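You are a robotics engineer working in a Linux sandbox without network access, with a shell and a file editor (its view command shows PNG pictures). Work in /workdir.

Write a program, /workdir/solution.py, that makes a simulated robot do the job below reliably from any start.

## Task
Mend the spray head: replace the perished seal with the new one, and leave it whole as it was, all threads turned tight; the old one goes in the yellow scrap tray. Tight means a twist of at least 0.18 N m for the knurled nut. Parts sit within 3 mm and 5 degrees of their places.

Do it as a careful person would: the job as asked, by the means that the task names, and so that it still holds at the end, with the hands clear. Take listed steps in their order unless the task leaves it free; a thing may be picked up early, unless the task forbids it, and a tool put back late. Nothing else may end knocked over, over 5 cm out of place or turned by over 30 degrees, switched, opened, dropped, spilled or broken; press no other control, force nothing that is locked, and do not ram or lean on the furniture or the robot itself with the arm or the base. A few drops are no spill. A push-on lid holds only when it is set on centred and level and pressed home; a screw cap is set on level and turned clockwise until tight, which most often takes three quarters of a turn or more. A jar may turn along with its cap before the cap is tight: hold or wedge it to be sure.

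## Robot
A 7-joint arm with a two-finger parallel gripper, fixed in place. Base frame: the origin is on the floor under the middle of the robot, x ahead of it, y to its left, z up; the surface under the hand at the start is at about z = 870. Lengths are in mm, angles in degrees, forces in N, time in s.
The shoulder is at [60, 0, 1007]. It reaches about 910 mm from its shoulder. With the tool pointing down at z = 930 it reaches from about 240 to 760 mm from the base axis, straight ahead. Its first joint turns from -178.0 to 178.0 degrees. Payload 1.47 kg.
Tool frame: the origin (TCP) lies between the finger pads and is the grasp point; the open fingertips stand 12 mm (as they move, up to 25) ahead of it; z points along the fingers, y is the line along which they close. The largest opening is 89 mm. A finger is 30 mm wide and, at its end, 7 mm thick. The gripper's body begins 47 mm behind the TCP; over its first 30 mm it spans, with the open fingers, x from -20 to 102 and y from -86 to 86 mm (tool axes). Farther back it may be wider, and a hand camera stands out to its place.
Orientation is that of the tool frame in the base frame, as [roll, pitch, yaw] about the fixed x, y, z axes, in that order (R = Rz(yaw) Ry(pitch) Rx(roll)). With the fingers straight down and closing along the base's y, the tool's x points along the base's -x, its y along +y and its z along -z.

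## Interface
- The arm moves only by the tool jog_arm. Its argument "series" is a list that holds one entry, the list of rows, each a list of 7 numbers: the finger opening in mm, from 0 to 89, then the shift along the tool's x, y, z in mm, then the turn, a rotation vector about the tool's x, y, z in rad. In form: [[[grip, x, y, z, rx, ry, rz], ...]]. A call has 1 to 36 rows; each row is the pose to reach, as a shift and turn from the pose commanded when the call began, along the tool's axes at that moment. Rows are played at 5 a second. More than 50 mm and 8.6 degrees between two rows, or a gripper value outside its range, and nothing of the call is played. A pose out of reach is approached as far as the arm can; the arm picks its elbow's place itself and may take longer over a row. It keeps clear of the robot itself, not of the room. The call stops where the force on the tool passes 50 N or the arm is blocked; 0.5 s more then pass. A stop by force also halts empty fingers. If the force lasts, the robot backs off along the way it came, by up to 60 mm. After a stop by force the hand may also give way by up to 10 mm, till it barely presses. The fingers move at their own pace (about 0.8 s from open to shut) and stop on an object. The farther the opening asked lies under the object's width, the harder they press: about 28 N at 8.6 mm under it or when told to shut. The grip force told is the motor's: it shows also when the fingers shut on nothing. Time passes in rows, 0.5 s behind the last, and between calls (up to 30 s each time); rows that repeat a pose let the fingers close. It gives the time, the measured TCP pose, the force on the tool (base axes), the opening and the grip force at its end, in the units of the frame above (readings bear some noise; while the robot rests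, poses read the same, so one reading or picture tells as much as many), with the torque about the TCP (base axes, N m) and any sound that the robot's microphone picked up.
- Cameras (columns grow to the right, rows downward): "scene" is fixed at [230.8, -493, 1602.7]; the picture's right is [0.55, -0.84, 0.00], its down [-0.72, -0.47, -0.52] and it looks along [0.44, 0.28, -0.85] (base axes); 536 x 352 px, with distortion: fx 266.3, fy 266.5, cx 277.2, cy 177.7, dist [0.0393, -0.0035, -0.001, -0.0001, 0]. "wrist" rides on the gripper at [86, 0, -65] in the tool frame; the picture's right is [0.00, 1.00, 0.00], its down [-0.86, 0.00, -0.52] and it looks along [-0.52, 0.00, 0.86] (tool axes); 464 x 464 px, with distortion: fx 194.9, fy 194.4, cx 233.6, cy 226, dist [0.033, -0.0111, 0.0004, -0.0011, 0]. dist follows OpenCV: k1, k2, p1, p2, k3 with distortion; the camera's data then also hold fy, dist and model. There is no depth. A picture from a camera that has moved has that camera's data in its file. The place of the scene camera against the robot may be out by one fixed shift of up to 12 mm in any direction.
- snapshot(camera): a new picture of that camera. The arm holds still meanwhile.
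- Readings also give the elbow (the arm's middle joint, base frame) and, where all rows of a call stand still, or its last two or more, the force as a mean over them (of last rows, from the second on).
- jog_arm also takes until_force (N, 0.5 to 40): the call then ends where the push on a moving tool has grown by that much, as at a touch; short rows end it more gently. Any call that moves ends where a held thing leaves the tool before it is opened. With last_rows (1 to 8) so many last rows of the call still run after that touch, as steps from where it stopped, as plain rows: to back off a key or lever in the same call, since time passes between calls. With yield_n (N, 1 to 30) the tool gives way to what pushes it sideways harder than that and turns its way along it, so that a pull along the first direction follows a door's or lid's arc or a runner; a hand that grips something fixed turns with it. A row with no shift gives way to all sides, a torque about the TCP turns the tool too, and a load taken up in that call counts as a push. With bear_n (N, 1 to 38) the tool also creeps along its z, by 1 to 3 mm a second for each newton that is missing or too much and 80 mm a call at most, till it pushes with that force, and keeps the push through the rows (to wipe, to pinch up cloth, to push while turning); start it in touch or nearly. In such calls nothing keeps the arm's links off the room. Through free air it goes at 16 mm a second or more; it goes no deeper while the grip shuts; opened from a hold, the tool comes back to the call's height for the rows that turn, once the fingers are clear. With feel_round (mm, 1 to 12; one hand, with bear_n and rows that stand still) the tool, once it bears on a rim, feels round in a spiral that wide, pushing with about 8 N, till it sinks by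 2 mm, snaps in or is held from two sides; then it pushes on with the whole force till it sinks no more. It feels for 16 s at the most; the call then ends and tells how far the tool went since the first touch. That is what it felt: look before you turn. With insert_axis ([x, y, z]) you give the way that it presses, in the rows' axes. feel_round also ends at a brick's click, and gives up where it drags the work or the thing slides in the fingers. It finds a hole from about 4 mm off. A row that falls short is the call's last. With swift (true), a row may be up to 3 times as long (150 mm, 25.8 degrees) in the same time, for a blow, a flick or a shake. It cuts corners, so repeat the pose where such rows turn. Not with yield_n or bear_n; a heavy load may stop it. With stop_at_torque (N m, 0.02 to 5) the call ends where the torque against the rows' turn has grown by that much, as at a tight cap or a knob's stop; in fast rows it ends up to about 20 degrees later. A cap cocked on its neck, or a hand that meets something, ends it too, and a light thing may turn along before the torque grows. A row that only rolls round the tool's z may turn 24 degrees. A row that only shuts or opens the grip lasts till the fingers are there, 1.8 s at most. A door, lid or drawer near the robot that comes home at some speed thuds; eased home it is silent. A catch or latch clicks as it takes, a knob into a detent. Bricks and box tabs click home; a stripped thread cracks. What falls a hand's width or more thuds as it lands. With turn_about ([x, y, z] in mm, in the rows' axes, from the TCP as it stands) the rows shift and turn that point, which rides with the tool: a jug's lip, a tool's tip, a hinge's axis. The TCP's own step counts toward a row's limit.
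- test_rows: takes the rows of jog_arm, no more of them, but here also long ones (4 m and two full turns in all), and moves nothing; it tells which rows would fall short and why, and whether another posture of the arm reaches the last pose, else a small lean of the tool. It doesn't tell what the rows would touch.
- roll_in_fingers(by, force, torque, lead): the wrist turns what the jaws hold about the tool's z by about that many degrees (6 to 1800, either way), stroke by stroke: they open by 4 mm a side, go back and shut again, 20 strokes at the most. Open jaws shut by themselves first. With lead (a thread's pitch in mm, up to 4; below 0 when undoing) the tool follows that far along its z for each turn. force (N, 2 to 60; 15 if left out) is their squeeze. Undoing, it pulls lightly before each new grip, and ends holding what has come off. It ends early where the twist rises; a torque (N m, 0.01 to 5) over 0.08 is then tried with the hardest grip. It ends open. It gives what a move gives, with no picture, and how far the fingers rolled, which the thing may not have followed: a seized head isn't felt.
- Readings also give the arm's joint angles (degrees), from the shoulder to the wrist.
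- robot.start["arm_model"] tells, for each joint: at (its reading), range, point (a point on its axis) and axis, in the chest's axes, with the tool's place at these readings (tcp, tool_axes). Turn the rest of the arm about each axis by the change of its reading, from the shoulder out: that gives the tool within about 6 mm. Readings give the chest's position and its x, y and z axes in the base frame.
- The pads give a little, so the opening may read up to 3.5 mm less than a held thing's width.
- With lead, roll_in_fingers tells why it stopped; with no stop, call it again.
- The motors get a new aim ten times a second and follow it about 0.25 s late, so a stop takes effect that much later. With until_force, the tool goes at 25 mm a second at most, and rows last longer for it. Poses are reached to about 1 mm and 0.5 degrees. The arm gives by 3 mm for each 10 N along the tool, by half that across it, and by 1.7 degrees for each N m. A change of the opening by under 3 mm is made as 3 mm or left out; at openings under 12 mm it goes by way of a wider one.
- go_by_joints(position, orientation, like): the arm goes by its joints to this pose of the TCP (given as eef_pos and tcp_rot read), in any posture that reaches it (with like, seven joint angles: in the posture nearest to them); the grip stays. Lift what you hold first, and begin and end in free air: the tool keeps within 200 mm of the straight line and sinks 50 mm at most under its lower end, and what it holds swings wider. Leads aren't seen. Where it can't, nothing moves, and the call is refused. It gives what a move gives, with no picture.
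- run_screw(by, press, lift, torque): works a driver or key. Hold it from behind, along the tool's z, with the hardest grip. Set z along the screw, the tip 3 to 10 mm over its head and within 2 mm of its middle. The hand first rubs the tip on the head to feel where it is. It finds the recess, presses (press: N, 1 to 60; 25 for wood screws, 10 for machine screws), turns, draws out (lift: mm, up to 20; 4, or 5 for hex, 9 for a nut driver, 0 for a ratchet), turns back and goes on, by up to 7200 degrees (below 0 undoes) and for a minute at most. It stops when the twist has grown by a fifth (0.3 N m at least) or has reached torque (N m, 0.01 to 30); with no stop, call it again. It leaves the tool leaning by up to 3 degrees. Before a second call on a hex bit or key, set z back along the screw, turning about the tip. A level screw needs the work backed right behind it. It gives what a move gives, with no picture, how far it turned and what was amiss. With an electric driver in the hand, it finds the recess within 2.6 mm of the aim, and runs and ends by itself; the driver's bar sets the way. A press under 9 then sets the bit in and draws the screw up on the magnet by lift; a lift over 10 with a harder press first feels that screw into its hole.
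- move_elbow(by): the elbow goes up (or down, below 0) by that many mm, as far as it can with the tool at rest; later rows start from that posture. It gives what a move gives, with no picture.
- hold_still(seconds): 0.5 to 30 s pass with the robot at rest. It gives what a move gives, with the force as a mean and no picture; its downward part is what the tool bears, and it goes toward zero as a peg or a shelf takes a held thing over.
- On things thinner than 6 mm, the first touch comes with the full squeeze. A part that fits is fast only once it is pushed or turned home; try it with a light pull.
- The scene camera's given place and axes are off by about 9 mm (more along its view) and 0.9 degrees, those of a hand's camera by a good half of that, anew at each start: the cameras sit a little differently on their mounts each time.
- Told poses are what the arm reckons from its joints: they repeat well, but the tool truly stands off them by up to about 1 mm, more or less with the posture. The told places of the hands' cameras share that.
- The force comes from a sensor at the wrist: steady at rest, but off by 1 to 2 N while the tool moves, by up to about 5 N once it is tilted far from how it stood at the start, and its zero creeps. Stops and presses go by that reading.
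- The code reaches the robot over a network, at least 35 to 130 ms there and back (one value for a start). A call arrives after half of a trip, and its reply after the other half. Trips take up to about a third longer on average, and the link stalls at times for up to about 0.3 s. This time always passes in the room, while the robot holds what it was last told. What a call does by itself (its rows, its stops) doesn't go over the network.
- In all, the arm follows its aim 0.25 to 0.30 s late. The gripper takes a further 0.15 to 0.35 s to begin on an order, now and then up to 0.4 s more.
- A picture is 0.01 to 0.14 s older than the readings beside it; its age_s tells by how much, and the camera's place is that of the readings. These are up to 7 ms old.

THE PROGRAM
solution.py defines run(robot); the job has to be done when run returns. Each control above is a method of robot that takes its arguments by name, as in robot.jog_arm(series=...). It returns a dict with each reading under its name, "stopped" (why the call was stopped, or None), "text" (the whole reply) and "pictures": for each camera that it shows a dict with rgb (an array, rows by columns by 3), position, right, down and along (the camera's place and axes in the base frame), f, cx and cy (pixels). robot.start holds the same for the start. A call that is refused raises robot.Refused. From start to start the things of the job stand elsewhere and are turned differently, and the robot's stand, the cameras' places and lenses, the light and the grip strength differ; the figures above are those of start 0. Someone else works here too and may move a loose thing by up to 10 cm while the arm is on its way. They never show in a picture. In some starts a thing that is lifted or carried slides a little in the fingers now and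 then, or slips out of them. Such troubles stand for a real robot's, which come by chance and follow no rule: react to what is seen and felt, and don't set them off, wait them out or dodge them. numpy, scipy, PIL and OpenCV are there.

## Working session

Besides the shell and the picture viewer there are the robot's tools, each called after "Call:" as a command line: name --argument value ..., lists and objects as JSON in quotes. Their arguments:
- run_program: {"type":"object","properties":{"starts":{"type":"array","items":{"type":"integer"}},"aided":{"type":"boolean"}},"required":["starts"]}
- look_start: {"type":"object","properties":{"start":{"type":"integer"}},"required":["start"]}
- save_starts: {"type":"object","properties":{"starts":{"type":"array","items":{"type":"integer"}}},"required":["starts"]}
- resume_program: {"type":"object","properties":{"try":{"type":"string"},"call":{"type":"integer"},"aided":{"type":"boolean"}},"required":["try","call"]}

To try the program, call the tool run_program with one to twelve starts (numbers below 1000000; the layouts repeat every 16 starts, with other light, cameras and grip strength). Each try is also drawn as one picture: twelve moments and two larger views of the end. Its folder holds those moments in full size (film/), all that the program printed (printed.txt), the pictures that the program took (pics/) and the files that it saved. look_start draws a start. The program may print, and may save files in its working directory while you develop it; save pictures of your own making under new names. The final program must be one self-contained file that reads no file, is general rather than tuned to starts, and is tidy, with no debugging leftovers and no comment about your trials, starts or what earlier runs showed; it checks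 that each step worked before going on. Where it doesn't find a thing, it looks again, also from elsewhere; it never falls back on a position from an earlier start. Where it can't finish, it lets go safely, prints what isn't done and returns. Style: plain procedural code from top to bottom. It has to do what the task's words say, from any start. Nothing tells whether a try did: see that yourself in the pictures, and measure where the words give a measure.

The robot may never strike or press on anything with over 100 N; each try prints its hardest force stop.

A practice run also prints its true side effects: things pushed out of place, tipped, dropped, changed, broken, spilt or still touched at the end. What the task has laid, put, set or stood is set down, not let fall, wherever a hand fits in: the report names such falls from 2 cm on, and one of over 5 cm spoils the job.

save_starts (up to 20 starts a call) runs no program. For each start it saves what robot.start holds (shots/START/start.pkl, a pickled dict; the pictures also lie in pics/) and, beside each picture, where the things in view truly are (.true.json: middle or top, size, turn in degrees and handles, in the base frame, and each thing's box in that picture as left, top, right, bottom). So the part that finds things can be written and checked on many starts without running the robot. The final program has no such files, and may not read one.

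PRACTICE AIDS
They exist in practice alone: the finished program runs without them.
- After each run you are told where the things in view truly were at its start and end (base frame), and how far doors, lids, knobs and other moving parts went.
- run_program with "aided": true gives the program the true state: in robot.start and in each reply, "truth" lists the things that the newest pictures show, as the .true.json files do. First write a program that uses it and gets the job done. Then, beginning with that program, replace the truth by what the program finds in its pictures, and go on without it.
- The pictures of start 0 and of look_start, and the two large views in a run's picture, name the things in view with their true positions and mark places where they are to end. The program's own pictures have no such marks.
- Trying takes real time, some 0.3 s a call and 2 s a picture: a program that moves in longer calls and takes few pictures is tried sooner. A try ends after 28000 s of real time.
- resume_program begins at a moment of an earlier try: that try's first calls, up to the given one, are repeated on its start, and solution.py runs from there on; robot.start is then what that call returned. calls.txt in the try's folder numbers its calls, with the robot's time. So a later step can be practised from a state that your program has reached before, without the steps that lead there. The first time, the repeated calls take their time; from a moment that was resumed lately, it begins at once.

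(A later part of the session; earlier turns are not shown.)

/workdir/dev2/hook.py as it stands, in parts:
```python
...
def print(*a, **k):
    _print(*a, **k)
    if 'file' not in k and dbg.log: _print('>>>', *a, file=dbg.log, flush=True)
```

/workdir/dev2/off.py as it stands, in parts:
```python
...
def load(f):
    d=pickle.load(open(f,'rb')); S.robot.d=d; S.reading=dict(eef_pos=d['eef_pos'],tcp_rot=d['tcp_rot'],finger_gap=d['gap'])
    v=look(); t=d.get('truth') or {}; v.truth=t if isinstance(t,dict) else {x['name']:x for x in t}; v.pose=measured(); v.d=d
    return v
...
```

```bash
cd /workdir; cat dev2/d_task.py | tail -n +421
```

```text
    top = free_spot(name)
    note('spot', top, clutter(at_height(top, S.table)))  #D
    travel(top + headroom(name, top, False) * UP - tool_axes(stance) @ S.hold, stance)
    see_held(look())
    off = lower_onto(top)
    note('parked off', off)  #D
    note_part(*let_go())
    rise(headroom(name, top, False))
    seen = see_part(look(), name, S.tops[name], 12)
    if seen is None:
        S.lost.add(name)
        find_part(name)
    else:
        note_part(name, seen)


def scrap(stance):
    """Lays the held seal in the scrap tray."""
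    name = S.held
    find_tray()
    places, gap, skip = at_tray(name, S.grip)
    stance = best_heading(places, gap, skip, stance[1])
    top = S.tray - 6 * UP
    travel(top + headroom(name, top, False) * UP - tool_axes(stance) @ S.hold, stance)
    view = look()
    tray, axes, agree = refine([view], [('tray', 0)], *match(view, 'tray', S.tray, 15)[1:], rise=2)
    note('tray', agree, tray - S.tray)  #D
    if agree > 0.4:
        note_tray(tray, axes)
        top = S.tray - 6 * UP
        glide(at_height(carry_place(top), S.place[2]))
    off = lower_onto(top, 10)
    note('scrapped off', off)  #D
    _, top = let_go(gap)
    rise(28)
    seen = see_part(look(), name, top, 15)
    S.tops[name] = top
    if seen is None or apart(seen, S.tray) > 35:
        S.lost.add(name)
        raise Retry('the old seal is not in the tray')


def best_heading(places, gap, skip, lean):
    def cost(heading):
        free = min(room(p, (heading, lean), gap, skip) for p in places((heading, lean)))
        return 0.4 * max(10 - free, 0) ** 2 + 0.03 * abs((heading - bearing(S.out) + 180) % 360 - 180)

    return min(headings(places((0, 0))[0]), key=cost), lean


def find_way_in(name):
    """Dabs the held part down round the head's axis until it slides on."""
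    part = THINGS[name]
    grid = np.dstack(np.meshgrid(np.arange(-3.5, 3.6, 0.25), np.arange(-3.5, 3.6, 0.25), [0.0]))
    grid = grid.reshape(29, 29, 3)
    chance = np.exp(-(grid ** 2).sum(-1) / (2 * 0.9 ** 2))
    mouth = S.head + (part.entry + part.height) * UP
    drift = np.zeros(3)
    for _ in range(16):
        offset = grid.reshape(-1, 3)[cv2.GaussianBlur(chance, (0, 0), 1.5).argmax()]
        for _ in range(3):
            glide(carry_place(mouth + offset - drift + 2.5 * UP), pace=4, until_force=4)
            miss = at_height(held_top() - mouth - offset, 0)
            drift += 0.7 * miss
            if np.linalg.norm(miss) < 0.35:
                break
        glide(carry_place(mouth + offset - drift - 4 * UP), pace=0.7, until_force=3)
        ended = held_top() - mouth
        note('dab', name, offset, ended, drift)  #D
        if ended[2] < -2.5:
            return True
        chance *= 1 - 0.85 * np.exp(-(((grid - at_height(ended, 0)) ** 2).sum(-1) / 0.7 ** 2) ** 2)
    return False


def fit(stance):
    """Puts the held part on the head."""
    name = S.held
    part = THINGS[name]
    for _ in range(4):
        aim = seated(name)
        stance = best_heading(*at_head(name, S.grip), stance[1])
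        travel(aim + headroom(name, aim, True) * UP - tool_axes(stance) @ S.hold, stance)
        view = look()
        if not see_head(view):
            find_head()
        elif apart(aim, S.head) < 5:
            break
    see_held(view)
    if not find_way_in(name):
        rise(headroom(name, held_top(), True))
        raise Retry(f'the {name} does not go on')
    short = {'ring': STUD_TOP - 6 - RING_WALL.tips - part.seat, 'nut': THREAD}.get(name, 0)
    goal = at_height(held_top(), seated(name)[2] + short)
    if name == 'ring':
        glide(at_height(S.place, carry_place(goal)[2]), pace=1, until_force=3)
    else:
        for _ in range(3):
            if lower_onto(goal) < 1.5:
                break
    note('fitted off', name, held_top()[2] - goal[2])  #D
    let_go()
    S.stack.add(name)
    note_head(S.head, S.head_axes)
    if name == 'nut':
        return
    rise(headroom(name, seated(name), True) - short)
    view = look()
    seen = see_head(view) and see_part(view, name, seated(name), 8)
    if seen is None or seen is False or apart(seen, S.head) > 2.2:
        raise GiveUp(f'the {name} does not sit in its place')


def shift(name, target, deliver):
    """Picks a part and delivers it, as often as it takes."""
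    note('=====', name, deliver.__name__)  #D
    for _ in range(6):
        try:
            if S.held:
                park(best_heading(*at_spot(name, S.grip), S.stance[1]))
            return deliver(pick(name, target))
        except Retry as trouble:
            print(f'{trouble}; trying again')
    raise GiveUp(f'the {name} could not be put in its place')


# ---------------------------------------------------------------- the nut

def plan_strokes():
    low, high, lean = widest_swing(nut_places, 36)
    note('swing', low, high, lean)  #D
    if high - low < 12:
        raise GiveUp('there is no room to turn the nut')
    return low, high, lean


def swing_steps(gap, first, last, lean, z_first, z_last, pace):
    """Steps that turn the hand about the head's axis; the heights are those of the nut over its seat."""
    count = int(abs(last - first) / (pace if lean == 0 else min(pace, 8))) + 1
    steps = []
    for t in np.arange(1, count + 1) / count:
        stance = (first + (last - first) * t, lean)
        steps.append((gap, nut_places(stance)[0] + (z_first + (z_last - z_first) * t) * UP, tool_axes(stance)))
    return steps


def reach_nut(stance, height):
    """Looks at the head from just above and lowers the open fingers round the nut."""
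    for _ in range(4):
        aim = S.head
        travel(over_head(stance, 36, 8 + height), stance, 36)
        if not see_head(look()):
            find_head()
        elif apart(aim, S.head) < 5:
            glide(over_head(stance, 36, 8 + height))
            if not glide(nut_places(stance)[0] + height * UP, pace=4, until_force=4):
                return
            rise(15)
        if apart(aim, S.head) >= 5:
            raise Retry('the spray head has moved')
    raise Retry('the fingers do not get round the nut')


def strokes(count, first, last, lean, press, squeeze, pace=23, **options):
    """Turns the nut by count strokes and ends holding it; tells whether the twist stopped them.

    S.undone keeps how many turns, and so how many mm, the nut stands off its seat.
    """
    steps, heading = [], stance_now()[0]
    for k in range(count):
        before, S.undone = S.undone, np.clip(S.undone + (last - first) / 360, 0, THREAD)
        if abs(heading - first) > 1:
            held = steps[-1][1:] if steps else (S.place, S.axes)
            steps += [(34, *held)] + swing_steps(34, heading, first, lean, before, before, 23)
            steps.append(steps[-1])
        steps.append((squeeze, nut_places((first, lean))[0] + before * UP, tool_axes((first, lean))))
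        steps += swing_steps(squeeze, first, last, lean, before - press, S.undone - press, pace)
        steps.append(steps[-1])
        heading = last
    S.stance = np.array([last, lean])
    for k in range(0, len(steps), 36):
        if jog(steps[k:k + 36], **options):
            S.gap, S.stance = squeeze, np.array([stance_now()[0], lean])
            return True
    if not 24 < S.reading['finger_gap'] < 29:
        set_gap(36)
        raise Retry('the nut is not between the fingers')
    return False


def unscrew():
    """Undoes the nut until a light pull finds it free."""
    low, high, lean = plan_strokes()
    reach_nut((low, lean), S.undone)
    turned = 360 * S.undone
    while turned < 360 * (THREAD + 4):
        count = int(np.clip((360 * (THREAD + 0.2) - turned) / (high - low) + 1, 2, 6))
        strokes(count, low, high, lean, 0, 17)
        turned += count * (high - low)
        if turned > 360 * THREAD:
            start = S.place
            fast = glide(start + 3 * UP, pace=0.6, until_force=2.5)
            glide(start, pace=1.5)
            if not fast:
                set_gap(36)
                rise(22)
                return
    set_gap(36)
    rise(22)
    raise GiveUp('the nut does not come off')


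def screw_down():
    """Runs the nut down its thread and turns it tight."""
    low, high, lean = plan_strokes()
    if apart(S.place, S.head) > 15 or S.place[2] > nut_places(S.stance)[1][2] + 4 or lean != S.stance[1]:
        reach_nut((high, lean), S.undone)
    turned, stopped = 0, False
    while not stopped and turned < 360 * (THREAD + 4):
        count = int(np.clip((S.undone - 0.7) * 360 / (high - low), 1, 6))
        stopped = strokes(count, high, low, lean, 1.2, 17, 23 if S.undone > 0.7 else 12, stop_at_torque=0.15)
        turned += count * (high - low)
        note('turned', turned, S.undone)  #D
    S.undone = 0
    for _ in range(60):
        twist = S.reading['wrist_torque'][2]
        if twist >= TIGHT:
            break
        heading = S.stance[0]
        if heading - low < 4:
            set_gap(34)
            jog(swing_steps(34, heading, high, lean, 0, 0, 23))
            heading = high
            set_gap(0)
        S.stance = np.array([max(heading - 8, low), lean])
        jog(swing_steps(0, heading, S.stance[0], lean, -2.5, -2.5, 4))
    set_gap(36)
    rise(22)
    if twist < TIGHT:
        raise GiveUp('the nut does not get tight')
    if abs(touch_nut() - S.table - NUT_TOP) > 1.2:
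        raise GiveUp('the nut is tight but stands too high')


# ---------------------------------------------------------------- the job

def persist(step):
    note('=====', step.__name__)  #D
    for _ in range(5):
        try:
            return step()
        except Retry as trouble:
            print(f'{trouble}; trying again')
    raise GiveUp(f'{step.__name__} kept failing')


def withdraw():
    """Sets down whatever is held and takes the hand away from the work."""
    if S.held:
        glide(at_height(S.place, S.table + fingertip(S.gap)), pace=2, until_force=3)
        let_go()
    glide(S.place + 20 * UP - 20 * S.axes[:, 2], pace=5, until_force=8)
    glide(at_height(S.place + 110 * S.out, max(S.place[2], S.table + 190)))


def run(robot):
    vars(S).clear()
    S.robot, S.reading = robot, robot.start
    S.place, S.axes = measured()
    S.stance, S.gap = stance_now(), 89
    S.side = 1 if robot.start['joint angles'][6] > 0 else -1
    S.mount, S.table, S.cabinet, S.out = np.zeros(6), 870.0, None, compass(180)
    S.solids, S.tops, S.clutter, S.lost, S.held, S.undone = {}, {}, {}, set(), None, 0.0
    S.stack = {'old seal', 'disc', 'plate', 'ring', 'nut'}
    try:
        persist(survey)
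        pick_side()
        persist(calibrate)
        persist(unscrew)
        THINGS['nut'].seat += THREAD
        note_head(S.head, S.head_axes)
        shift('nut', at_spot, park)
        THINGS['nut'].seat -= THREAD
        for name in ('ring', 'plate', 'disc'):
            shift(name, at_spot, park)
        shift('old seal', at_tray, scrap)
        for name in ('new seal', 'disc', 'plate', 'ring', 'nut'):
            shift(name, at_head, fit)
        persist(screw_down)
        print('The spray head is mended.')
    except (GiveUp, robot.Refused) as trouble:
        print(f'Not done: {trouble}.')
    withdraw()
```

```bash
cd /workdir; cut -c1-230 runs/016_start0/log.txt | head -110
```

```text
===== survey
  #1 1.6 5 g89  [332.9, -99.2, 1170.2] e [ 0.4 -0.   0.2] [ 0.2  0.1 -0. ] F [-0.1, -0.3, -0.8] T 0.01 g 88.8 0.1 J7 107.1 ez 1164  
#2 pic 1
      TRUE spray head (678.0, -150.0, 926.0, -137.0, 0)
      TRUE new seal (610.0, -247.0, 891.0, -137.0, 0)
      TRUE spray plate (678.0, -150.0, 950.0, -137.0, 0)
      TRUE guard ring (678.0, -150.0, 955.0, -137.0, 0)
      TRUE knurled nut (678.0, -150.0, 968.0, -137.0, 0)
      TRUE steel parts dish (318.0, -247.0, 891.0, -135.0, 0)
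      TRUE scrap tray (528.0, -180.0, 887.0, 89.0, 0)
      TRUE repair board (651.0, -161.0, 882.0, -137.0, 0)
spot base 0.55 [ 678.76 -151.29  902.  ]
spot new seal 0.64 [ 615.78 -249.2   895.  ]
spot tray 0.76 [ 532.4  -181.31  896.  ]
  #3 3.9 5 g89  [347.0, 43.1, 1169.8] e [ 0.1  0.6 -0.2] [ 0.3 -0.1 -0.1] F [-0.3, 0.0, -0.5] T -0.02 g 88.8 0.0 J7 100.5 ez 1141  
#4 pic 2
spot base 0.62 [ 678.14 -148.19  902.  ]
spot new seal 0 None
spot tray 0.56 [ 531.92 -178.38  896.  ]
  #5 6.5 7 g89  [283.7, -185.0, 1170.1] e [ 0.2 -0.3  0.1] [-0.1 -0.1  0.2] F [0.0, 0.2, -0.2] T -0.01 g 88.8 0.0 J7 111.9 ez 1178  
#6 pic 3
spot base 0.53 [ 675.6  -151.02  902.  ]
spot new seal 0.59 [ 615.28 -248.43  895.  ]
spot tray 0.72 [ 531.28 -180.28  896.  ]
  #7 8.6 5 g89  [381.2, -77.2, 1189.9] e [ 0.4  0.2 -0.1] [-0.   0.2 -0.2] F [-0.2, -0.6, 0.0] T 0.02 g 88.8 0.0 J7 108.9 ez 1182  
#8 pic 4
spot base 0.59 [ 678.11 -149.8   902.  ]
spot new seal 0.7 [ 614.03 -248.76  895.  ]
spot tray 0.79 [ 531.82 -180.48  896.  ]
cabinet 133.96 181.0 1024.19 head n 28.68 seal n 6.21 14 11
  #9 11.3 5 g44  [341.4, -68.2, 1170.3] e [-0.5 -0.   0.3] [ 0.   0.2 -0. ] F [0.0, -0.4, -0.1] T 0.0 g 44.0 0.1 J7 103.0 ez 1201  
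  #10 16.3 22 g44  [341.5, -68.5, 1169.9] e [-0.3 -0.3 -0.1] [-0.2 -0.2 -0. ] F [0.4, 0.0, 0.1] T 0.0 g 44.0 0.1 J7 -28.0 ez 1272  
  #11 20.7 19 g44  [341.9, -67.9, 1169.3] e [ 0.   0.3 -0.7] [ 0.1  0.  -0.2] F [0.0, -0.1, -0.2] T -0.01 g 44.0 0.0 J7 -150.3 ez 1283  
===== calibrate
travel 0 needed 9.3 has 74.99
  #12 23.2 9 g60  [593.0, -57.2, 1040.8] e [ 0.1 -0.1  0.8] [-0.3 -0.  -0.1] F [-0.2, 0.4, 0.3] T -0.03 g 60.0 0.1 J7 -116.4 ez 1303  
#13 pic 5
spot base 0.66 [ 676.26 -146.81  902.  ]
travel 0 needed 9.3 has 40.86
  #14 25.2 4 g60  [631.8, -102.8, 1025.7] e [-0.3 -0.9  0.7] [-0.1 -0.2 -0. ] F [0.1, -0.1, -0.3] T -0.01 g 60.0 0.2 J7 -137.7 ez 1271  
#15 pic 6
calibrate 2 [ 680.19 -148.89  901.54] 0.76 [-0.01  5.03  1.49  0.91  0.38  0.29]
cabinet 133.88 184.0 1018.7 head n 36.39 seal n 10.44 15 13
travel 0 needed 9.3 has 12.98
  #16 27.3 3 g44  [678.4, -148.1, 1010.6] e [-1.8  0.8  0.2] [-0.2 -1.4  0.5] F [-12.4, 4.5, -0.1] T -0.32 g 44.0 0.0 J7 -160.8 ez 1221  
#17 pic 7
travel 0 needed 9.3 has 10.0
  #18 29.1 5 g44  [682.2, -141.0, 1010.4] e [ 2.   7.9 -0. ] [ 0.7 -0.7 -1.3] F [-2.5, 9.6, -0.1] T 0.28 g 44.0 0.1 J7 -129.1 ez 1215  
#19 pic 8
travel 0 needed 7.29 has 7.99
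  #20 30.9 5 g44  [681.0, -140.3, 1010.5] e [0.8 8.6 0.1] [-0.1 -0.4 -1.4] F [-5.8, 10.9, -0.3] T 0.72 g 43.2 0.1 J7 -96.9 ez 1217  
#21 pic 9
calibrate 8 [ 677.87 -148.82  899.52] 0.69 [-1.44  2.33  2.04  0.88  0.33  0.33]
stances [[492.0, 0.0]] room 18.05
travel 0 needed 7.29 has 7.99
  #22 33.5 7 g0  [678.2, -149.4, 1011.8] e [ 0.3 -0.6  0.6] [-1.1 -1.   0.4] F [-5.2, 1.8, -0.8] T -0.06 g 0.0 22.9 J7 -141.9 ez 1222  
  #23 34.9 4 g0 u3 [678.3, -149.0, 1012.2] e [ 0.4 -0.2  1. ] [-0.4 -1.2  0.2] F [-4.7, 2.0, -0.2] T -0.05 g 0.0 22.3 J7 -142.0 ez 1221 stopped in row 4: the force on the tool changed by as much as was aske 
  #24 35.7 1 g0  [677.4, -147.7, 1020.1] e [-0.5  1.1 -1.1] [-0.1 -0.5 -0.1] F [-2.7, 2.7, -1.4] T 0.06 g 0.0 22.5 J7 -142.3 ez 1218  
calibrate 8 [ 677.64 -148.93  912.99] 0.05 [-1.52  9.02 -9.49  0.72  0.28  0.34]
cabinet 133.22 179.0 1033.11 head n 25.08 seal n -3.94 13 10
spot new seal 0.74 [ 605.04 -239.37  905.99]
spot tray 0.82 [ 523.63 -172.69  906.99]
===== unscrew
swing 480.44 512.44 15
travel 0 needed 4.31 has 5.01
  #25 38.1 3 g36  [674.1, -144.1, 1022.5] e [-0.4 -0.6 -0.8] [-0.1  0.1  0.1] F [0.4, 0.1, 0.3] T -0.02 g 36.0 0.0 J7 -123.5 ez 1256  
#26 pic 10
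head 0.61 0.75 [-1.42  2.7  32.  ] -0.02
  #27 39.1 1 g36  [672.8, -140.9, 1023.5] e [-0.2 -0.1  0.2] [-0.2 -0.   0. ] F [-0.3, 0.0, 0.0] T 0.01 g 36.0 0.1 J7 -123.3 ez 1257  
  #28 41.0 6 g36 u4 [676.4, -146.2, 1003.8] e [ 0.5 -0.5 -0.3] [-0.2  0.1  0. ] F [-0.2, 0.0, -0.1] T 0.0 g 36.0 0.0 J7 -123.1 ez 1254  
  #29 52.0 36 g34  [675.6, -146.1, 1004.8] e [-0.1 -0.2  0.4] [ 0.3 -0.1  0.1] F [-0.1, -0.1, -0.1] T -0.01 g 34.0 0.0 J7 -158.1 ez 1264  
  #30 62.9 36 g17  [676.4, -146.1, 1004.7] e [ 0.5 -0.4  0.1] [-0.1  0.1 -0. ] F [-0.2, -0.3, 1.1] T 0.0 g 16.8 0.0 J7 -129.8 ez 1257  
  #31 64.5 5 g17  [675.6, -145.8, 1005.1] e [-0.1  0.1  0.5] [ 0.2  0.1 -0.3] F [-0.5, -0.2, 0.2] T 0.0 g 16.8 0.1 J7 -158.5 ez 1264  
  #32 66.0 1 g36  [675.6, -145.9, 1005.1] e [-0.1 -0.   0.3] [ 0.1  0.1 -0.1] F [-0.2, 0.0, 0.1] T -0.01 g 36.0 0.0 J7 -158.5 ez 1264  
>>> the nut is not between the fingers; trying again
swing 484.65 512.65 10
travel 0 needed -10.29 has -9.59
  #33 67.8 4 g36  [674.0, -142.4, 1022.3] e [ 0.2  0.4 -0.7] [ 0. -0.  0.] F [0.0, 0.0, -0.2] T 0.0 g 36.0 0.2 J7 -130.4 ez 1249  
#34 pic 11
head 0.65 0.78 [ 0.7  -1.25 32.  ] -0.01
  #35 68.8 1 g36  [674.9, -144.0, 1023.3] e [0.4 0.  0.3] [ 0.  -0.1  0. ] F [0.4, 0.1, 0.3] T -0.02 g 36.0 0.1 J7 -130.6 ez 1248  
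  #36 70.6 6 g36 u4 [677.6, -149.2, 1004.0] e [-0.2 -0.4  0.2] [0. 0. 0.] F [-0.3, 0.2, 0.0] T 0.01 g 36.0 0.1 J7 -130.6 ez 1245  
  #37 81.8 36 g34  [677.9, -148.8, 1004.4] e [0.1 0.  0.3] [-0.2 -0.1  0. ] F [-0.2, 0.1, -0.1] T -0.01 g 34.0 0.0 J7 -130.6 ez 1246  
  #38 90.5 30 g17  [678.3, -147.8, 1004.6] e [-0.   0.4  0.3] [0.1 0.1 0.1] F [0.0, -0.5, 0.4] T 0.0 g 16.8 0.1 J7 -159.5 ez 1251  
  #39 91.7 1 g36  [678.3, -147.8, 1004.7] e [-0.   0.3  0.3] [0.1 0.1 0.1] F [-0.1, 0.0, 0.2] T -0.01 g 36.0 0.0 J7 -159.5 ez 1251  
>>> the nut is not between the fingers; trying again
swing 484.56 512.56 10
travel 0 needed -10.09 has -9.39
  #40 93.2 4 g36  [674.6, -144.9, 1023.5] e [ 0.1 -0.9  0.1] [-0.2  0.   0.2] F [0.1, -0.2, -0.1] T 0.0 g 36.0 0.1 J7 -130.4 ez 1248  
#41 pic 12
head 0.66 0.76 [-0.41  0.51 32.  ] 0.08
  #42 94.2 1 g36  [674.1, -143.3, 1023.1] e [-0.   0.2 -0.3] [-0.2  0.1  0.1] F [-0.2, 0.2, -0.2] T -0.01 g 36.0 0.1 J7 -130.5 ez 1248  
  #43 95.8 5 g36 u4 [677.5, -148.1, 1004.2] e [ 0.1  0.2 -0.1] [-0.2  0.1  0.1] F [0.0, -0.4, 0.3] T 0.01 g 36.0 0.0 J7 -130.4 ez 1245  
  #44 106.9 36 g34  [677.7, -148.4, 1004.5] e [ 0.3 -0.1 -0. ] [ 0.1 -0.  -0.1] F [-0.4, 0.2, 0.0] T 0.0 g 34.0 0.1 J7 -130.5 ez 1245  
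  #45 116.3 30 g17  [677.4, -148.1, 1005.6] e [-0.5 -0.4  0.8] [ 0.4 -0.2 -0. ] F [-0.4, -0.1, -0.2] T 0.01 g 16.8 0.1 J7 -159.4 ez 1252  
  #46 117.6 1 g36  [677.5, -147.8, 1004.4] e [-0.3  0.  -0.6] [ 0.3 -0.1 -0. ] F [-0.3, -0.5, -0.3] T 0.01 g 36.0 0.0 J7 -159.4 ez 1251  
>>> the nut is not between the fingers; trying again
swing 484.59 512.59 10
travel 0 needed -9.76 has -9.06
  #47 119.2 4 g36  [674.0, -143.3, 1024.0] e [-0.1  0.2  0.1] [-0.1 -0.  -0. ] F [-0.7, -0.2, -0.5] T 0.0 g 36.0 0.0 J7 -130.4 ez 1249  
#48 pic 13
head 0.65 0.75 [ 0.32 -0.26 32.  ] -0.08
  #49 120.3 1 g36  [674.7, -144.2, 1024.1] e [ 0.3 -0.4  0.2] [-0.1  0.  -0. ] F [-0.5, -0.3, -0.4] T 0.02 g 36.0 0.0 J7 -130.4 ez 1248  
  #50 122.1 6 g36 u4 [678.1, -149.0, 1004.8] e [ 0.4 -0.4  0. ] [-0.1  0.  -0. ] F [-0.3, -0.3, -0.2] T 0.01 g 36.0 0.1 J7 -130.4 ez 1245  
  #51 133.3 36 g34  [677.8, -148.4, 1004.4] e [ 0.1  0.2 -0.6] [-0.1 -0.1  0.1] F [-0.2, 0.2, -0.4] T 0.0 g 34.0 0.1 J7 -130.1 ez 1245  
  #52 142.6 30 g17  [678.0, -147.8, 1005.3] e [-0.3  0.2  0.1] [ 0.2 -0.  -0. ] F [-0.6, -0.4, -0.3] T 0.03 g 16.8 0.0 J7 -159.4 ez 1251  
  #53 143.8 1 g36  [678.0, -147.8, 1005.3] e [-0.2  0.1  0. ] [ 0.1 -0.  -0. ] F [-0.3, -0.4, -0.4] T 0.03 g 36.0 0.0 J7 -159.4 ez 1251  
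>>> the nut is not between the fingers; trying again
swing 484.57 512.57 10
travel 0 needed -9.32 has -8.62
```

```bash
cd /workdir; grep -E "calibrate|spot base|>>>|TRUE spray head" runs/016_start1/log.txt | cut -c1-200 | head -30; echo; grep -E "calibrate|spot base|>>>|TRUE spray head" runs/016_start2/log.txt | cut -c1-200| head -30; echo;  grep -E "calibrate|spot base|>>>|TRUE spray head" runs/016_start7/log.txt | cut -c1-200| head -30
```

```text
      TRUE spray head (614.0, -161.0, 926.0, -145.0, 0)
spot base 0.54 [ 607.63 -172.35  902.  ]
spot base 0.58 [ 608.8  -175.59  902.  ]
spot base 0.54 [ 606.58 -169.03  902.  ]
spot base 0.54 [ 607.6  -171.92  902.  ]
===== calibrate
spot base 0.51 [ 607.1  -158.99  902.  ]
calibrate 2 [ 617.95 -195.3   928.39] 0.04 [ 0.01 37.54  8.82  0.61 -3.    8.11]
>>> the spray head has moved; trying again
spot base 0.46 [ 608.95 -159.08  902.  ]
calibrate 2 [ 620.49 -109.08  846.59] 0.19 [ -0.25 -66.01  28.46  -0.37  12.77  -2.84]
>>> the spray head has moved; trying again
spot base 0.39 [ 609.71 -164.76  902.  ]
calibrate 2 [ 625.3  -181.28  880.32] 0.26 [-0.13 21.75 37.13  6.54  0.72  5.15]
>>> the spray head has moved; trying again
spot base 0.46 [ 608.37 -159.19  902.  ]
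calibrate 2 [ 650.64 -131.17  892.02] 0.16 [-0.67 -6.87 15.13  0.04 14.34 -5.09]
>>> the spray head has moved; trying again
spot base 0.46 [ 605.42 -159.64  902.  ]
calibrate 2 [ 608.62 -180.02  872.84] 0.09 [-0.04 -1.63 36.47  3.7  -2.17  7.13]
>>> the spray head has moved; trying again
>>> Not done: calibrate kept failing.
>>> t 44.6 real 76 cpu 5

      TRUE spray head (563.0, 16.0, 926.0, -91.0, 0)
spot base 0.6 [561.5   16.45 902.  ]
spot base 0.7 [553.95  22.9  902.  ]
spot base 0.6 [562.5   16.76 902.  ]
spot base 0.64 [559.26  19.56 902.  ]
===== calibrate
spot base 0.58 [554.27  18.56 902.  ]
calibrate 2 [564.54  16.87 903.65] 0.74 [ 0.    4.53 -8.55  0.22 -0.09 -0.62]
calibrate 8 [562.57  15.37 901.95] 0.44 [-0.63  0.63 -8.55 -0.03 -0.18 -0.74]
>>> the spray head has moved; trying again
spot base 0.62 [555.23  18.39 902.  ]
calibrate 2 [564.92  17.47 903.9 ] 0.72 [-0.1   4.58 -8.42  0.17 -0.01 -0.52]
calibrate 8 [563.1   15.48 901.61] 0.47 [-1.17  0.7  -7.93  0.01 -0.12 -0.63]
>>> the spray head has moved; trying again
spot base 0.6 [554.46  18.07 902.  ]
calibrate 2 [565.1   17.13 902.42] 0.75 [-0.09  4.   -7.06  0.21 -0.06 -0.44]
calibrate 8 [562.89  15.35 900.32] 0.44 [-1.06 -0.22 -7.08 -0.01 -0.12 -0.67]
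>>> the spray head has moved; trying again
spot base 0.59 [554.32  18.63 902.  ]
calibrate 2 [564.88  18.08 901.74] 0.7 [-0.04  3.56 -6.94  0.27  0.01 -0.49]
calibrate 8 [562.89  15.34 900.33] 0.45 [-0.08  0.   -7.02  0.01 -0.49 -0.17]
>>> the spray head has moved; trying again
spot base 0.6 [554.45  18.   902.  ]
calibrate 2 [564.42  17.59 901.97] 0.74 [-0.03  3.03 -7.23  0.16  0.06 -0.53]
calibrate 8 [562.91  15.43 900.38] 0.46 [-0.81 -0.16 -7.11  0.   -0.17 -0.63]
>>> the spray head has moved; trying again
>>> Not done: calibrate kept failing.
>>> t 82.4 real 150 cpu 12

      TRUE spray head (675.0, -250.0, 926.0, -125.0, 0)
spot base 0.55 [ 666.11 -233.96  902.  ]
spot base 0.62 [ 663.06 -236.13  902.  ]
spot base 0.52 [ 673.13 -231.    902.  ]
spot base 0.58 [ 667.26 -235.02  902.  ]
===== calibrate
spot base 0.58 [ 666.48 -237.17  902.  ]
calibrate 2 [ 675.95 -241.96  903.96] 0.74 [ 0.04  2.27  2.7  -0.16 -0.75  0.14]
calibrate 8 [ 675.73 -247.43  903.62] 0.49 [-7.91  1.88  2.87 -0.2  -0.21 -0.48]
>>> the spray head has moved; trying again
spot base 0.61 [ 668.31 -235.81  902.  ]
calibrate 2 [ 678.39 -239.72  905.52] 0.78 [-0.02  4.41  3.08 -0.05 -0.25 -0.14]
calibrate 8 [ 676.   -247.75  904.15] 0.6 [-7.9   2.39  2.57 -0.11 -0.33 -0.12]
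calibrate 8 [ 675.87 -247.77  902.08] 0.6 [-7.21  1.33  4.28 -0.07 -0.58  0.27]
>>> the nut is not between the fingers; trying again
>>> Not done: row 2 steps farther than a row can; nothing moved.
>>> t 161.0 real 478 cpu 9
```

```bash
cd /workdir; ls runs/016_start0 runs/016_start0/film; cat dev/v.py; cat dev2/off.py
```

```text
runs/016_start0:
calls.txt
film
film.png
log.txt
pics
printed.txt
solution.py
x_1.pkl
x_10.pkl
x_11.pkl
x_12.pkl
x_13.pkl
x_14.pkl
x_2.pkl
x_3.pkl
x_4.pkl
x_5.pkl
x_6.pkl
x_7.pkl
x_8.pkl
x_9.pkl

runs/016_start0/film:
00_0s.png
01_16s.png
02_23s.png
03_35s.png
04_52s.png
05_69s.png
06_82s.png
07_96s.png
08_116s.png
09_143s.png
10_159s.png
11_174s.png
import sys,pickle,cv2,numpy as np,glob
# v.py out rundir scale cols name[:x0,y0,x1,y1]...
out,d,sc,cols=sys.argv[1],sys.argv[2],float(sys.argv[3]),int(sys.argv[4])
ims=[]
for a in sys.argv[5:]:
    n,*c=a.split(':')
    f=glob.glob(f'{d}/**/x_{n}.pkl',recursive=True)
    im=pickle.load(open(f[0],'rb'))['rgb'] if f else cv2.imread(glob.glob(f'{d}/**/{n}*.png',recursive=True)[0])[...,::-1]
    if c: x0,y0,x1,y1=map(int,c[0].split(',')); im=im[y0:y1,x0:x1]
    im=cv2.resize(np.ascontiguousarray(im),None,fx=sc,fy=sc,interpolation=cv2.INTER_CUBIC); cv2.putText(im,n,(3,16),0,0.55,(255,0,255),1); ims.append(im)
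H=max(i.shape[0] for i in ims);W=max(i.shape[1] for i in ims)
ims=[np.pad(i,((0,H-i.shape[0]),(0,W-i.shape[1]),(0,0))) for i in ims]
while len(ims)%cols: ims.append(ims[0]*0)
cv2.imwrite(f'view/{out}.png',np.vstack([np.hstack(ims[i:i+cols]) for i in range(0,len(ims),cols)])[...,::-1])
import pickle,time,glob,sys
exec(open('/workdir/dev2/a_head.py').read()); exec(open('/workdir/dev2/b_vision.py').read())
np.set_printoptions(suppress=True,precision=2,linewidth=200)
dbg=SimpleNamespace()
def keep(p): pass
def measured(): return np.array(S.reading['eef_pos'],float),Rotation.from_euler('xyz',S.reading['tcp_rot'],degrees=True).as_matrix()
class FR:
    def snapshot(s,camera): return {'pictures':{'wrist':s.d}}
S.robot=FR(); S.mount=np.zeros(6); S.table=870.
def load(f):
    d=pickle.load(open(f,'rb')); S.robot.d=d; S.reading=dict(eef_pos=d['eef_pos'],tcp_rot=d['tcp_rot'],finger_gap=d['gap'])
    v=look(); t=d.get('truth') or {}; v.truth=t if isinstance(t,dict) else {x['name']:x for x in t}; v.pose=measured(); v.d=d
    return v
def draw(v,items,sc=2,crop=None):
    im=cv2.resize(np.ascontiguousarray(v.rgb),None,fx=sc,fy=sc,interpolation=cv2.INTER_CUBIC)
    m=cv2.resize((v.maps['open']>0).astype(np.uint8),None,fx=sc,fy=sc); im[cv2.morphologyEx(m,cv2.MORPH_GRADIENT,np.ones((2,2)))>0]=(0,255,255)
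    for name,top,ax in items:
        for u in project(v,outline(v,name,top,ax)[0]): cv2.circle(im,tuple(np.rint((u+.5)*sc-.5).astype(int).tolist()),1,(255,0,255),-1)
    if crop: im=im[crop[1]*sc:crop[3]*sc,crop[0]*sc:crop[2]*sc]
    return im
def sheet(ims,cols,out='a'):
    ims=list(ims)
    while len(ims)%cols: ims.append(ims[0]*0)
    cv2.imwrite(f'/workdir/view/{out}.png',np.vstack([np.hstack(ims[i:i+cols]) for i in range(0,len(ims),cols)])[...,::-1])
```

```bash
cd /workdir; python3 dev/v.py a runs/016_start0 1.5 2 5 6 7 9; python3 - <<'E'
import cv2,glob
a=cv2.imread(sorted(glob.glob('/workdir/runs/016_start0/film/03*'))[0]); print(a.shape)
E
```

```text
(400, 640, 3)
```

View /workdir/view/a.png

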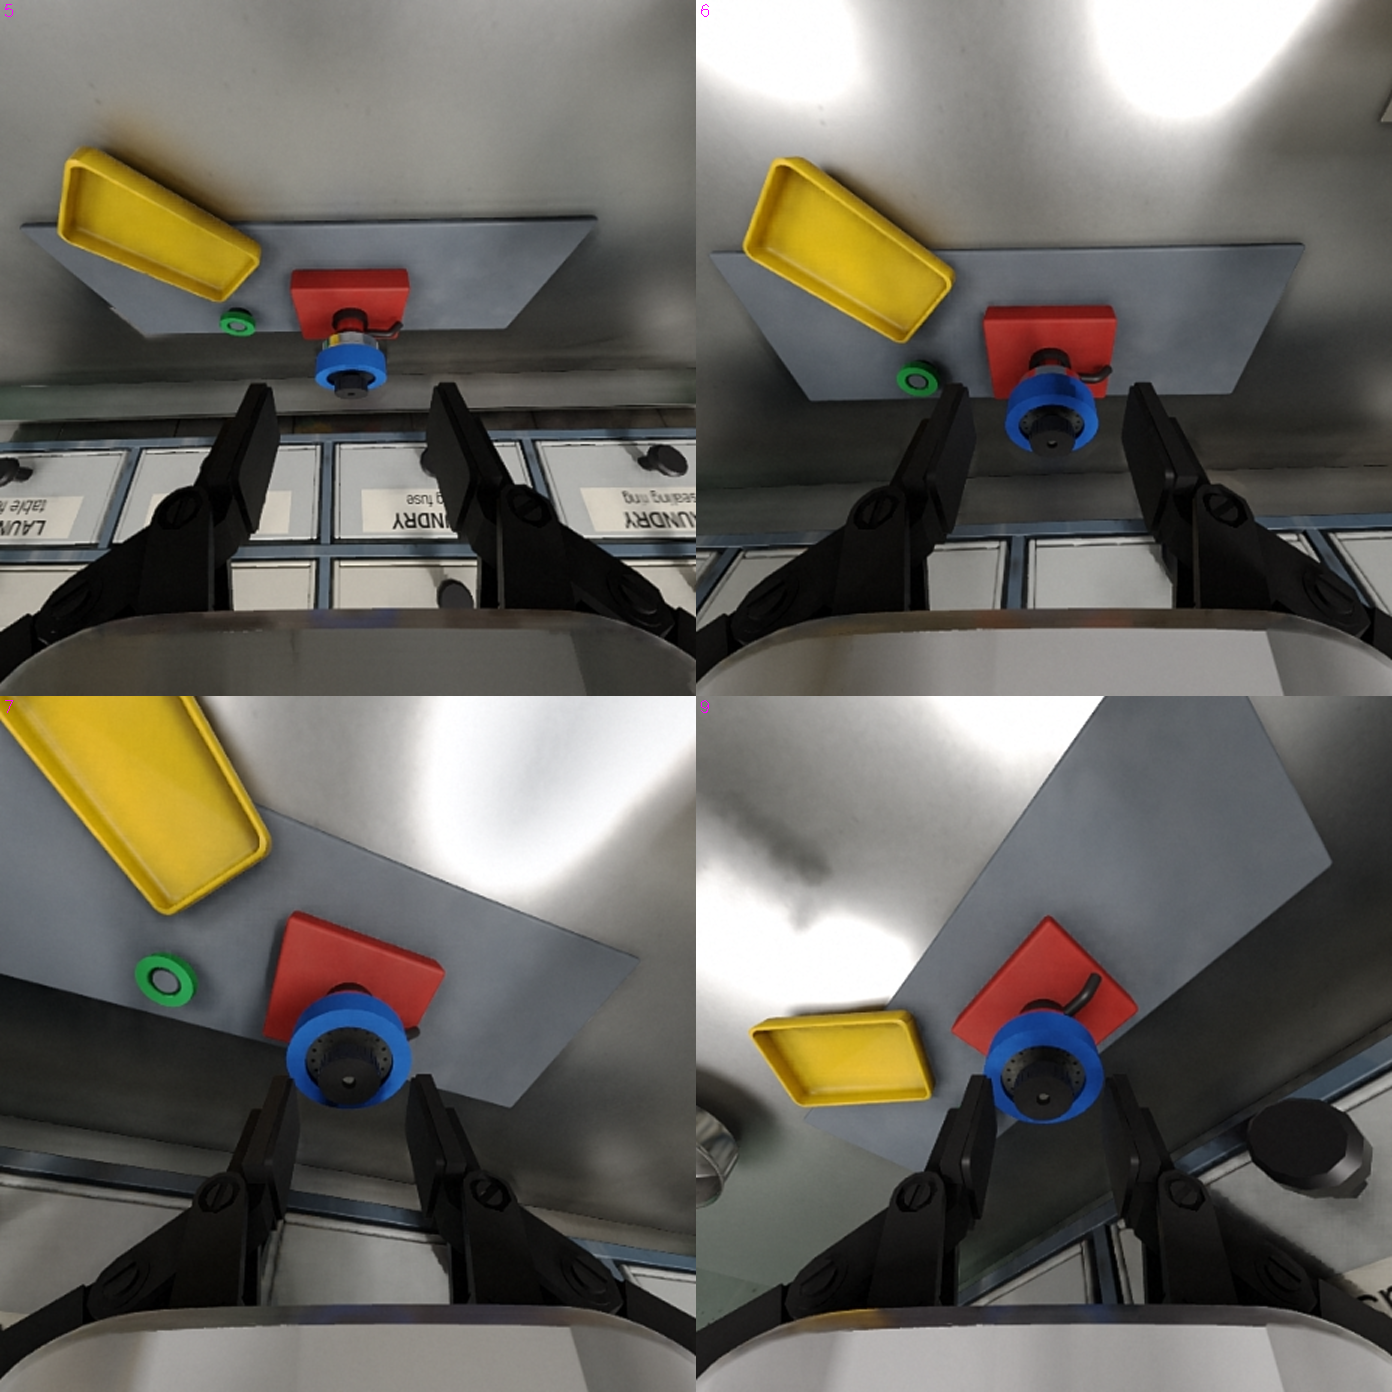

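View /workdir/runs/016_start0/film/03_35s.png

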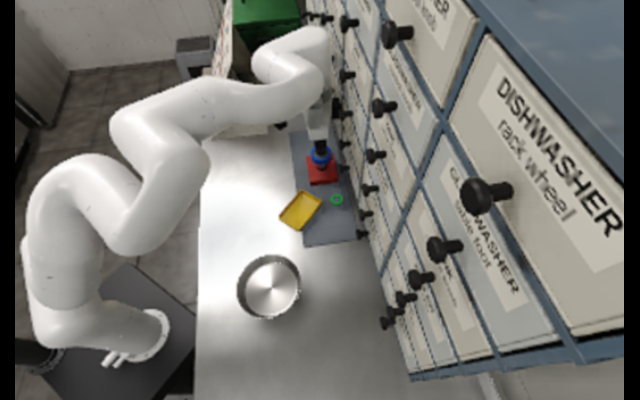

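```bash
cd /workdir; sed -n 14,24p runs/016_start0/calls.txt | cut -c1-400; cat dev2/t4.py; cat dev/geo.py | head -40; python3 -c "
import pickle
d=pickle.load(open('runs/016_start0/x_5.pkl','rb'))
for t in d['truth']: print(t)
" | cut -c1-250
```

```text
14 25.2 s jog_arm
15 25.3 s snapshot
16 27.3 s jog_arm
17 27.4 s snapshot
18 29.1 s jog_arm
19 29.2 s snapshot
20 30.9 s jog_arm
21 31.0 s snapshot
22 33.5 s jog_arm
23 34.9 s jog_arm
24 35.7 s jog_arm
exec(open('/workdir/dev2/off.py').read())
for st in (0,11,12,14):
    T=pickle.load(open(f'runs/015_start{st}/truth.pkl','rb'))
    S.mount=np.zeros(6)
    V=[load(f'runs/015_start{st}/x_{n}.pkl') for n in ('s0','s1','k0','k1','k2')]
    for v in V[:2]:
        for name,z,tn in(('base',902,'spray head'),('tray',896,'scrap tray'),('new seal',895,'new seal')):
            t0=time.time()
            for p in colour_patches(v,THINGS[name].colour,z):
                sc,top,ax=match(v,name,p,30 if name!='new seal' else 12)
                r=match(v,'ring',top+[0,0,62],8)[0] if name=='base' else 0
                top2,ax,q=refine([v],[(name,0)],top,ax)
                print(st,name,'%.2f ring %.2f q %.2f'%(sc,r,q),top2-T[tn]['centre'],round((bearing(ax[:,0])-T[tn]['yaw']+90)%180-90,1),round(time.time()-t0,1))
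    S.head=np.array(T['spray head']['centre'],float)
    Hs=np.array([h for n,t in T.items() if 'drawer' in n for h in t['handles']])
    for cal in(0,1):
      if cal: S.mount=pickle.load(open(f'dev2/cal{st}.pkl','rb'))[:6]
      for sub in (V[:2],V[:3],V):
        t0=time.time(); c=find_cabinet(sub)
        if c is None: print('   none'); continue
        near=Hs[np.argsort([apart(h,S.head) for h in Hs])[:4]]
        print('   cab',cal,len(sub),len(dbg.knobs[0]),dbg.knobs[1].sum(),round(bearing(c.out),1),c.pitch,round(c.lowest),'n',((near-c.knob)@c.out).mean().round(1),'a',((near-c.knob)@c.along+c.pitch/2)%c.pitch-c.pitch/2,round(time.time()-t0,1))
import pickle,json,numpy as np,cv2,sys
for s in range(16):
    th={}
    for c in('wrist','scene'):
        for t in json.load(open(f'shots/{s}/pics/000_{c}.true.json'))['things']: th[t['name']]=t
    dr=[t for n,t in th.items() if 'drawer' in n]
    seal=np.array(th['new seal']['centre'][:2])
    yaw=np.radians(th['new seal']['yaw']); a=np.array([np.cos(yaw),np.sin(yaw)]); n=np.array([a[1],-a[0]])
    f=lambda p:(int(round((np.array(p[:2])-seal)@a)),int(round((np.array(p[:2])-seal)@n)),p[2])
    print(s,'n',n.round(2),'robot',f([0,0,0]),'head',f(th['spray head']['centre']),th['spray head']['yaw']-th['new seal']['yaw'],'tray',f(th['yellow scrap tray']['top']),(th['yellow scrap tray']['yaw']-th['new seal']['yaw'])%180, 'dish',f(th['steel parts dish']['centre']) if 'steel parts dish' in th else None,'board',f(th['repair board']['centre']) if 'repair board' in th else None, 'leaf',f(th['spray head leaflet']['centre']) if 'spray head leaflet' in th else None)
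    print('     ',sorted(set(f(t['handles'][0]) for t in dr)), [f(t['centre']) for t in dr][:1])
d=pickle.load(open('shots/3/start.pkl','rb'))['pictures']['scene']['rgb']
cv2.imwrite('view/a.png',cv2.resize(d[100:350,20:440],None,fx=4,fy=4,interpolation=cv2.INTER_CUBIC)[...,::-1])
{'name': 'spray head', 'centre': [678.0, -150.0, 926.0], 'size': [100.0, 84.0, 96.0], 'yaw': -137.0, 'tilt': 0, 'foot_top_z': [878.0, 974.0]}
{'name': 'new seal', 'centre': [610.0, -247.0, 891.0], 'size': [34.0, 34.0, 8.0], 'yaw': -137.0, 'tilt': 0, 'foot_top_z': [887.0, 895.0]}
{'name': 'spray plate', 'centre': [678.0, -150.0, 950.0], 'size': [49.0, 49.0, 20.0], 'yaw': -137.0, 'tilt': 0, 'foot_top_z': [940.0, 960.0]}
{'name': 'guard ring', 'centre': [678.0, -150.0, 955.0], 'size': [59.0, 59.0, 18.0], 'yaw': -137.0, 'tilt': 0, 'foot_top_z': [946.0, 964.0]}
{'name': 'knurled nut', 'centre': [678.0, -150.0, 968.0], 'size': [27.0, 27.0, 17.0], 'yaw': -137.0, 'tilt': 0, 'foot_top_z': [960.0, 977.0]}
{'name': 'yellow scrap tray', 'top': [528.0, -180.0, 882.0], 'size': [66.0, 100.0], 'yaw': 89.0}
{'name': 'repair board', 'centre': [651.0, -161.0, 882.0], 'size': [420.0, 150.0, 24.0], 'yaw': -137.0, 'tilt': 0, 'foot_top_z': [870.0, 894.0]}
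{'name': 'scrap tray', 'centre': [528.0, -180.0, 887.0], 'size': [75.0, 110.0, 18.0], 'yaw': 89.0, 'tilt': 0, 'foot_top_z': [878.0, 896.0]}
{'name': 'laundry plug fuse drawer', 'centre': [820.0, -198.0, 1030.0], 'handles': [[747.0, -124.0, 1026.0]], 'moves': 'slides', 'axis': [-0.71, 0.71, 0.0], 'now': -0.0, 'shut_open': [0.0, 135.0]}
{'name': 'urn lid knob drawer', 'centre': [820.0, -198.0, 1115.0], 'handles': [[747.0, -124.0, 1110.0]], 'moves': 'slides', 'axis': [-0.71, 0.71, 0.0], 'now': 0.0, 'shut_open': [0.0, 135.0]}
{'name': 'laundry control knob drawer', 'centre': [693.0, -325.0, 1030.0], 'handles': [[619.0, -252.0, 1026.0]], 'moves': 'slides', 'axis': [-0.71, 0.71, 0.0], 'now': 0.0, 'shut_open': [0.0, 135.0]}
{'name': 'urn control knob drawer', 'centre': [693.0, -325.0, 1115.0], 'handles': [[619.0, -252.0, 1110.0]], 'moves': 'slides', 'axis': [-0.71, 0.71, 0.0], 'now': -0.0, 'shut_open': [0.0, 135.0]}
{'name': 'peeler control knob drawer', 'centre': [820.0, -198.0, 1200.0], 'handles': [[747.0, -124.0, 1196.0]], 'moves': 'slides', 'axis': [-0.71, 0.71, 0.0], 'now': 0.0, 'shut_open': [0.0, 135.0]}
{'name': 'peeler hose tail drawer', 'centre': [693.0, -325.0, 1200.0], 'handles': [[619.0, -252.0, 1196.0]], 'moves': 'slides', 'axis': [-0.71, 0.71, 0.0], 'now': 0.0, 'shut_open': [0.0, 135.0]}
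{'name': 'laundry sealing ring drawer', 'centre': [948.0, -71.0, 1030.0], 'handles': [[874.0, 3.0, 1026.0]], 'moves': 'slides', 'axis': [-0.71, 0.71, 0.0], 'now': 0.0, 'shut_open': [0.0, 135.0]}
{'name': 'sink sealing ring drawer', 'centre': [820.0, -198.0, 1285.0], 'handles': [[747.0, -124.0, 1280.0]], 'moves': 'slides', 'axis': [-0.71, 0.71, 0.0], 'now': -0.0, 'shut_open': [0.0, 135.0]}
```

```bash
cd /workdir; python3 - <<'E'
import cv2,glob,numpy as np
fs=sorted(glob.glob('/workdir/runs/016_start0/film/*'))
ims=[cv2.resize(cv2.imread(fs[i])[0:240,130:410],None,fx=2.5,fy=2.5,interpolation=cv2.INTER_CUBIC) for i in (1,2,3,5)]
cv2.imwrite('view/a.png',np.vstack([np.hstack(ims[:2]),np.hstack(ims[2:])]))
import pickle
s=pickle.load(open('shots/0/start.pkl','rb'))
print(s['arm_model'])
E
```

```text
{'at': [-111.68, -51.46, 40.23, 97.27, 36.06, 120.96, 116.54], 'range': [[-175.0, 175.0], [-116.0, 118.0], [-175.0, 175.0], [-3.0, 181.0], [-175.0, 175.0], [-95.0, 178.0], [-175.0, 175.0]], 'point': [[60.0, 0.0, 0.0], [60.0, 0.0, 0.0], [144.7, 213.0, 182.6], [167.0, 177.2, 213.9], [325.0, -36.3, 443.5], [325.0, -36.3, 443.5], [359.0, -104.2, 346.5]], 'axis': [[0.0, 0.0, 1.0], [0.9293, -0.3694, 0.0], [0.289, 0.7269, 0.623], [0.8581, 0.0918, -0.5052], [0.3844, -0.7672, 0.5135], [0.8941, 0.4479, -0.0001], [-0.0006, 0.0009, -1.0]], 'slides': [False, False, False, False, False, False, False], 'tcp': [358.9, -104.1, 196.7], 'tool_axes': [[-1.0, -0.0011, 0.0006], [-0.0011, 1.0, 0.0009], [-0.0006, 0.0009, -1.0]]}
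```

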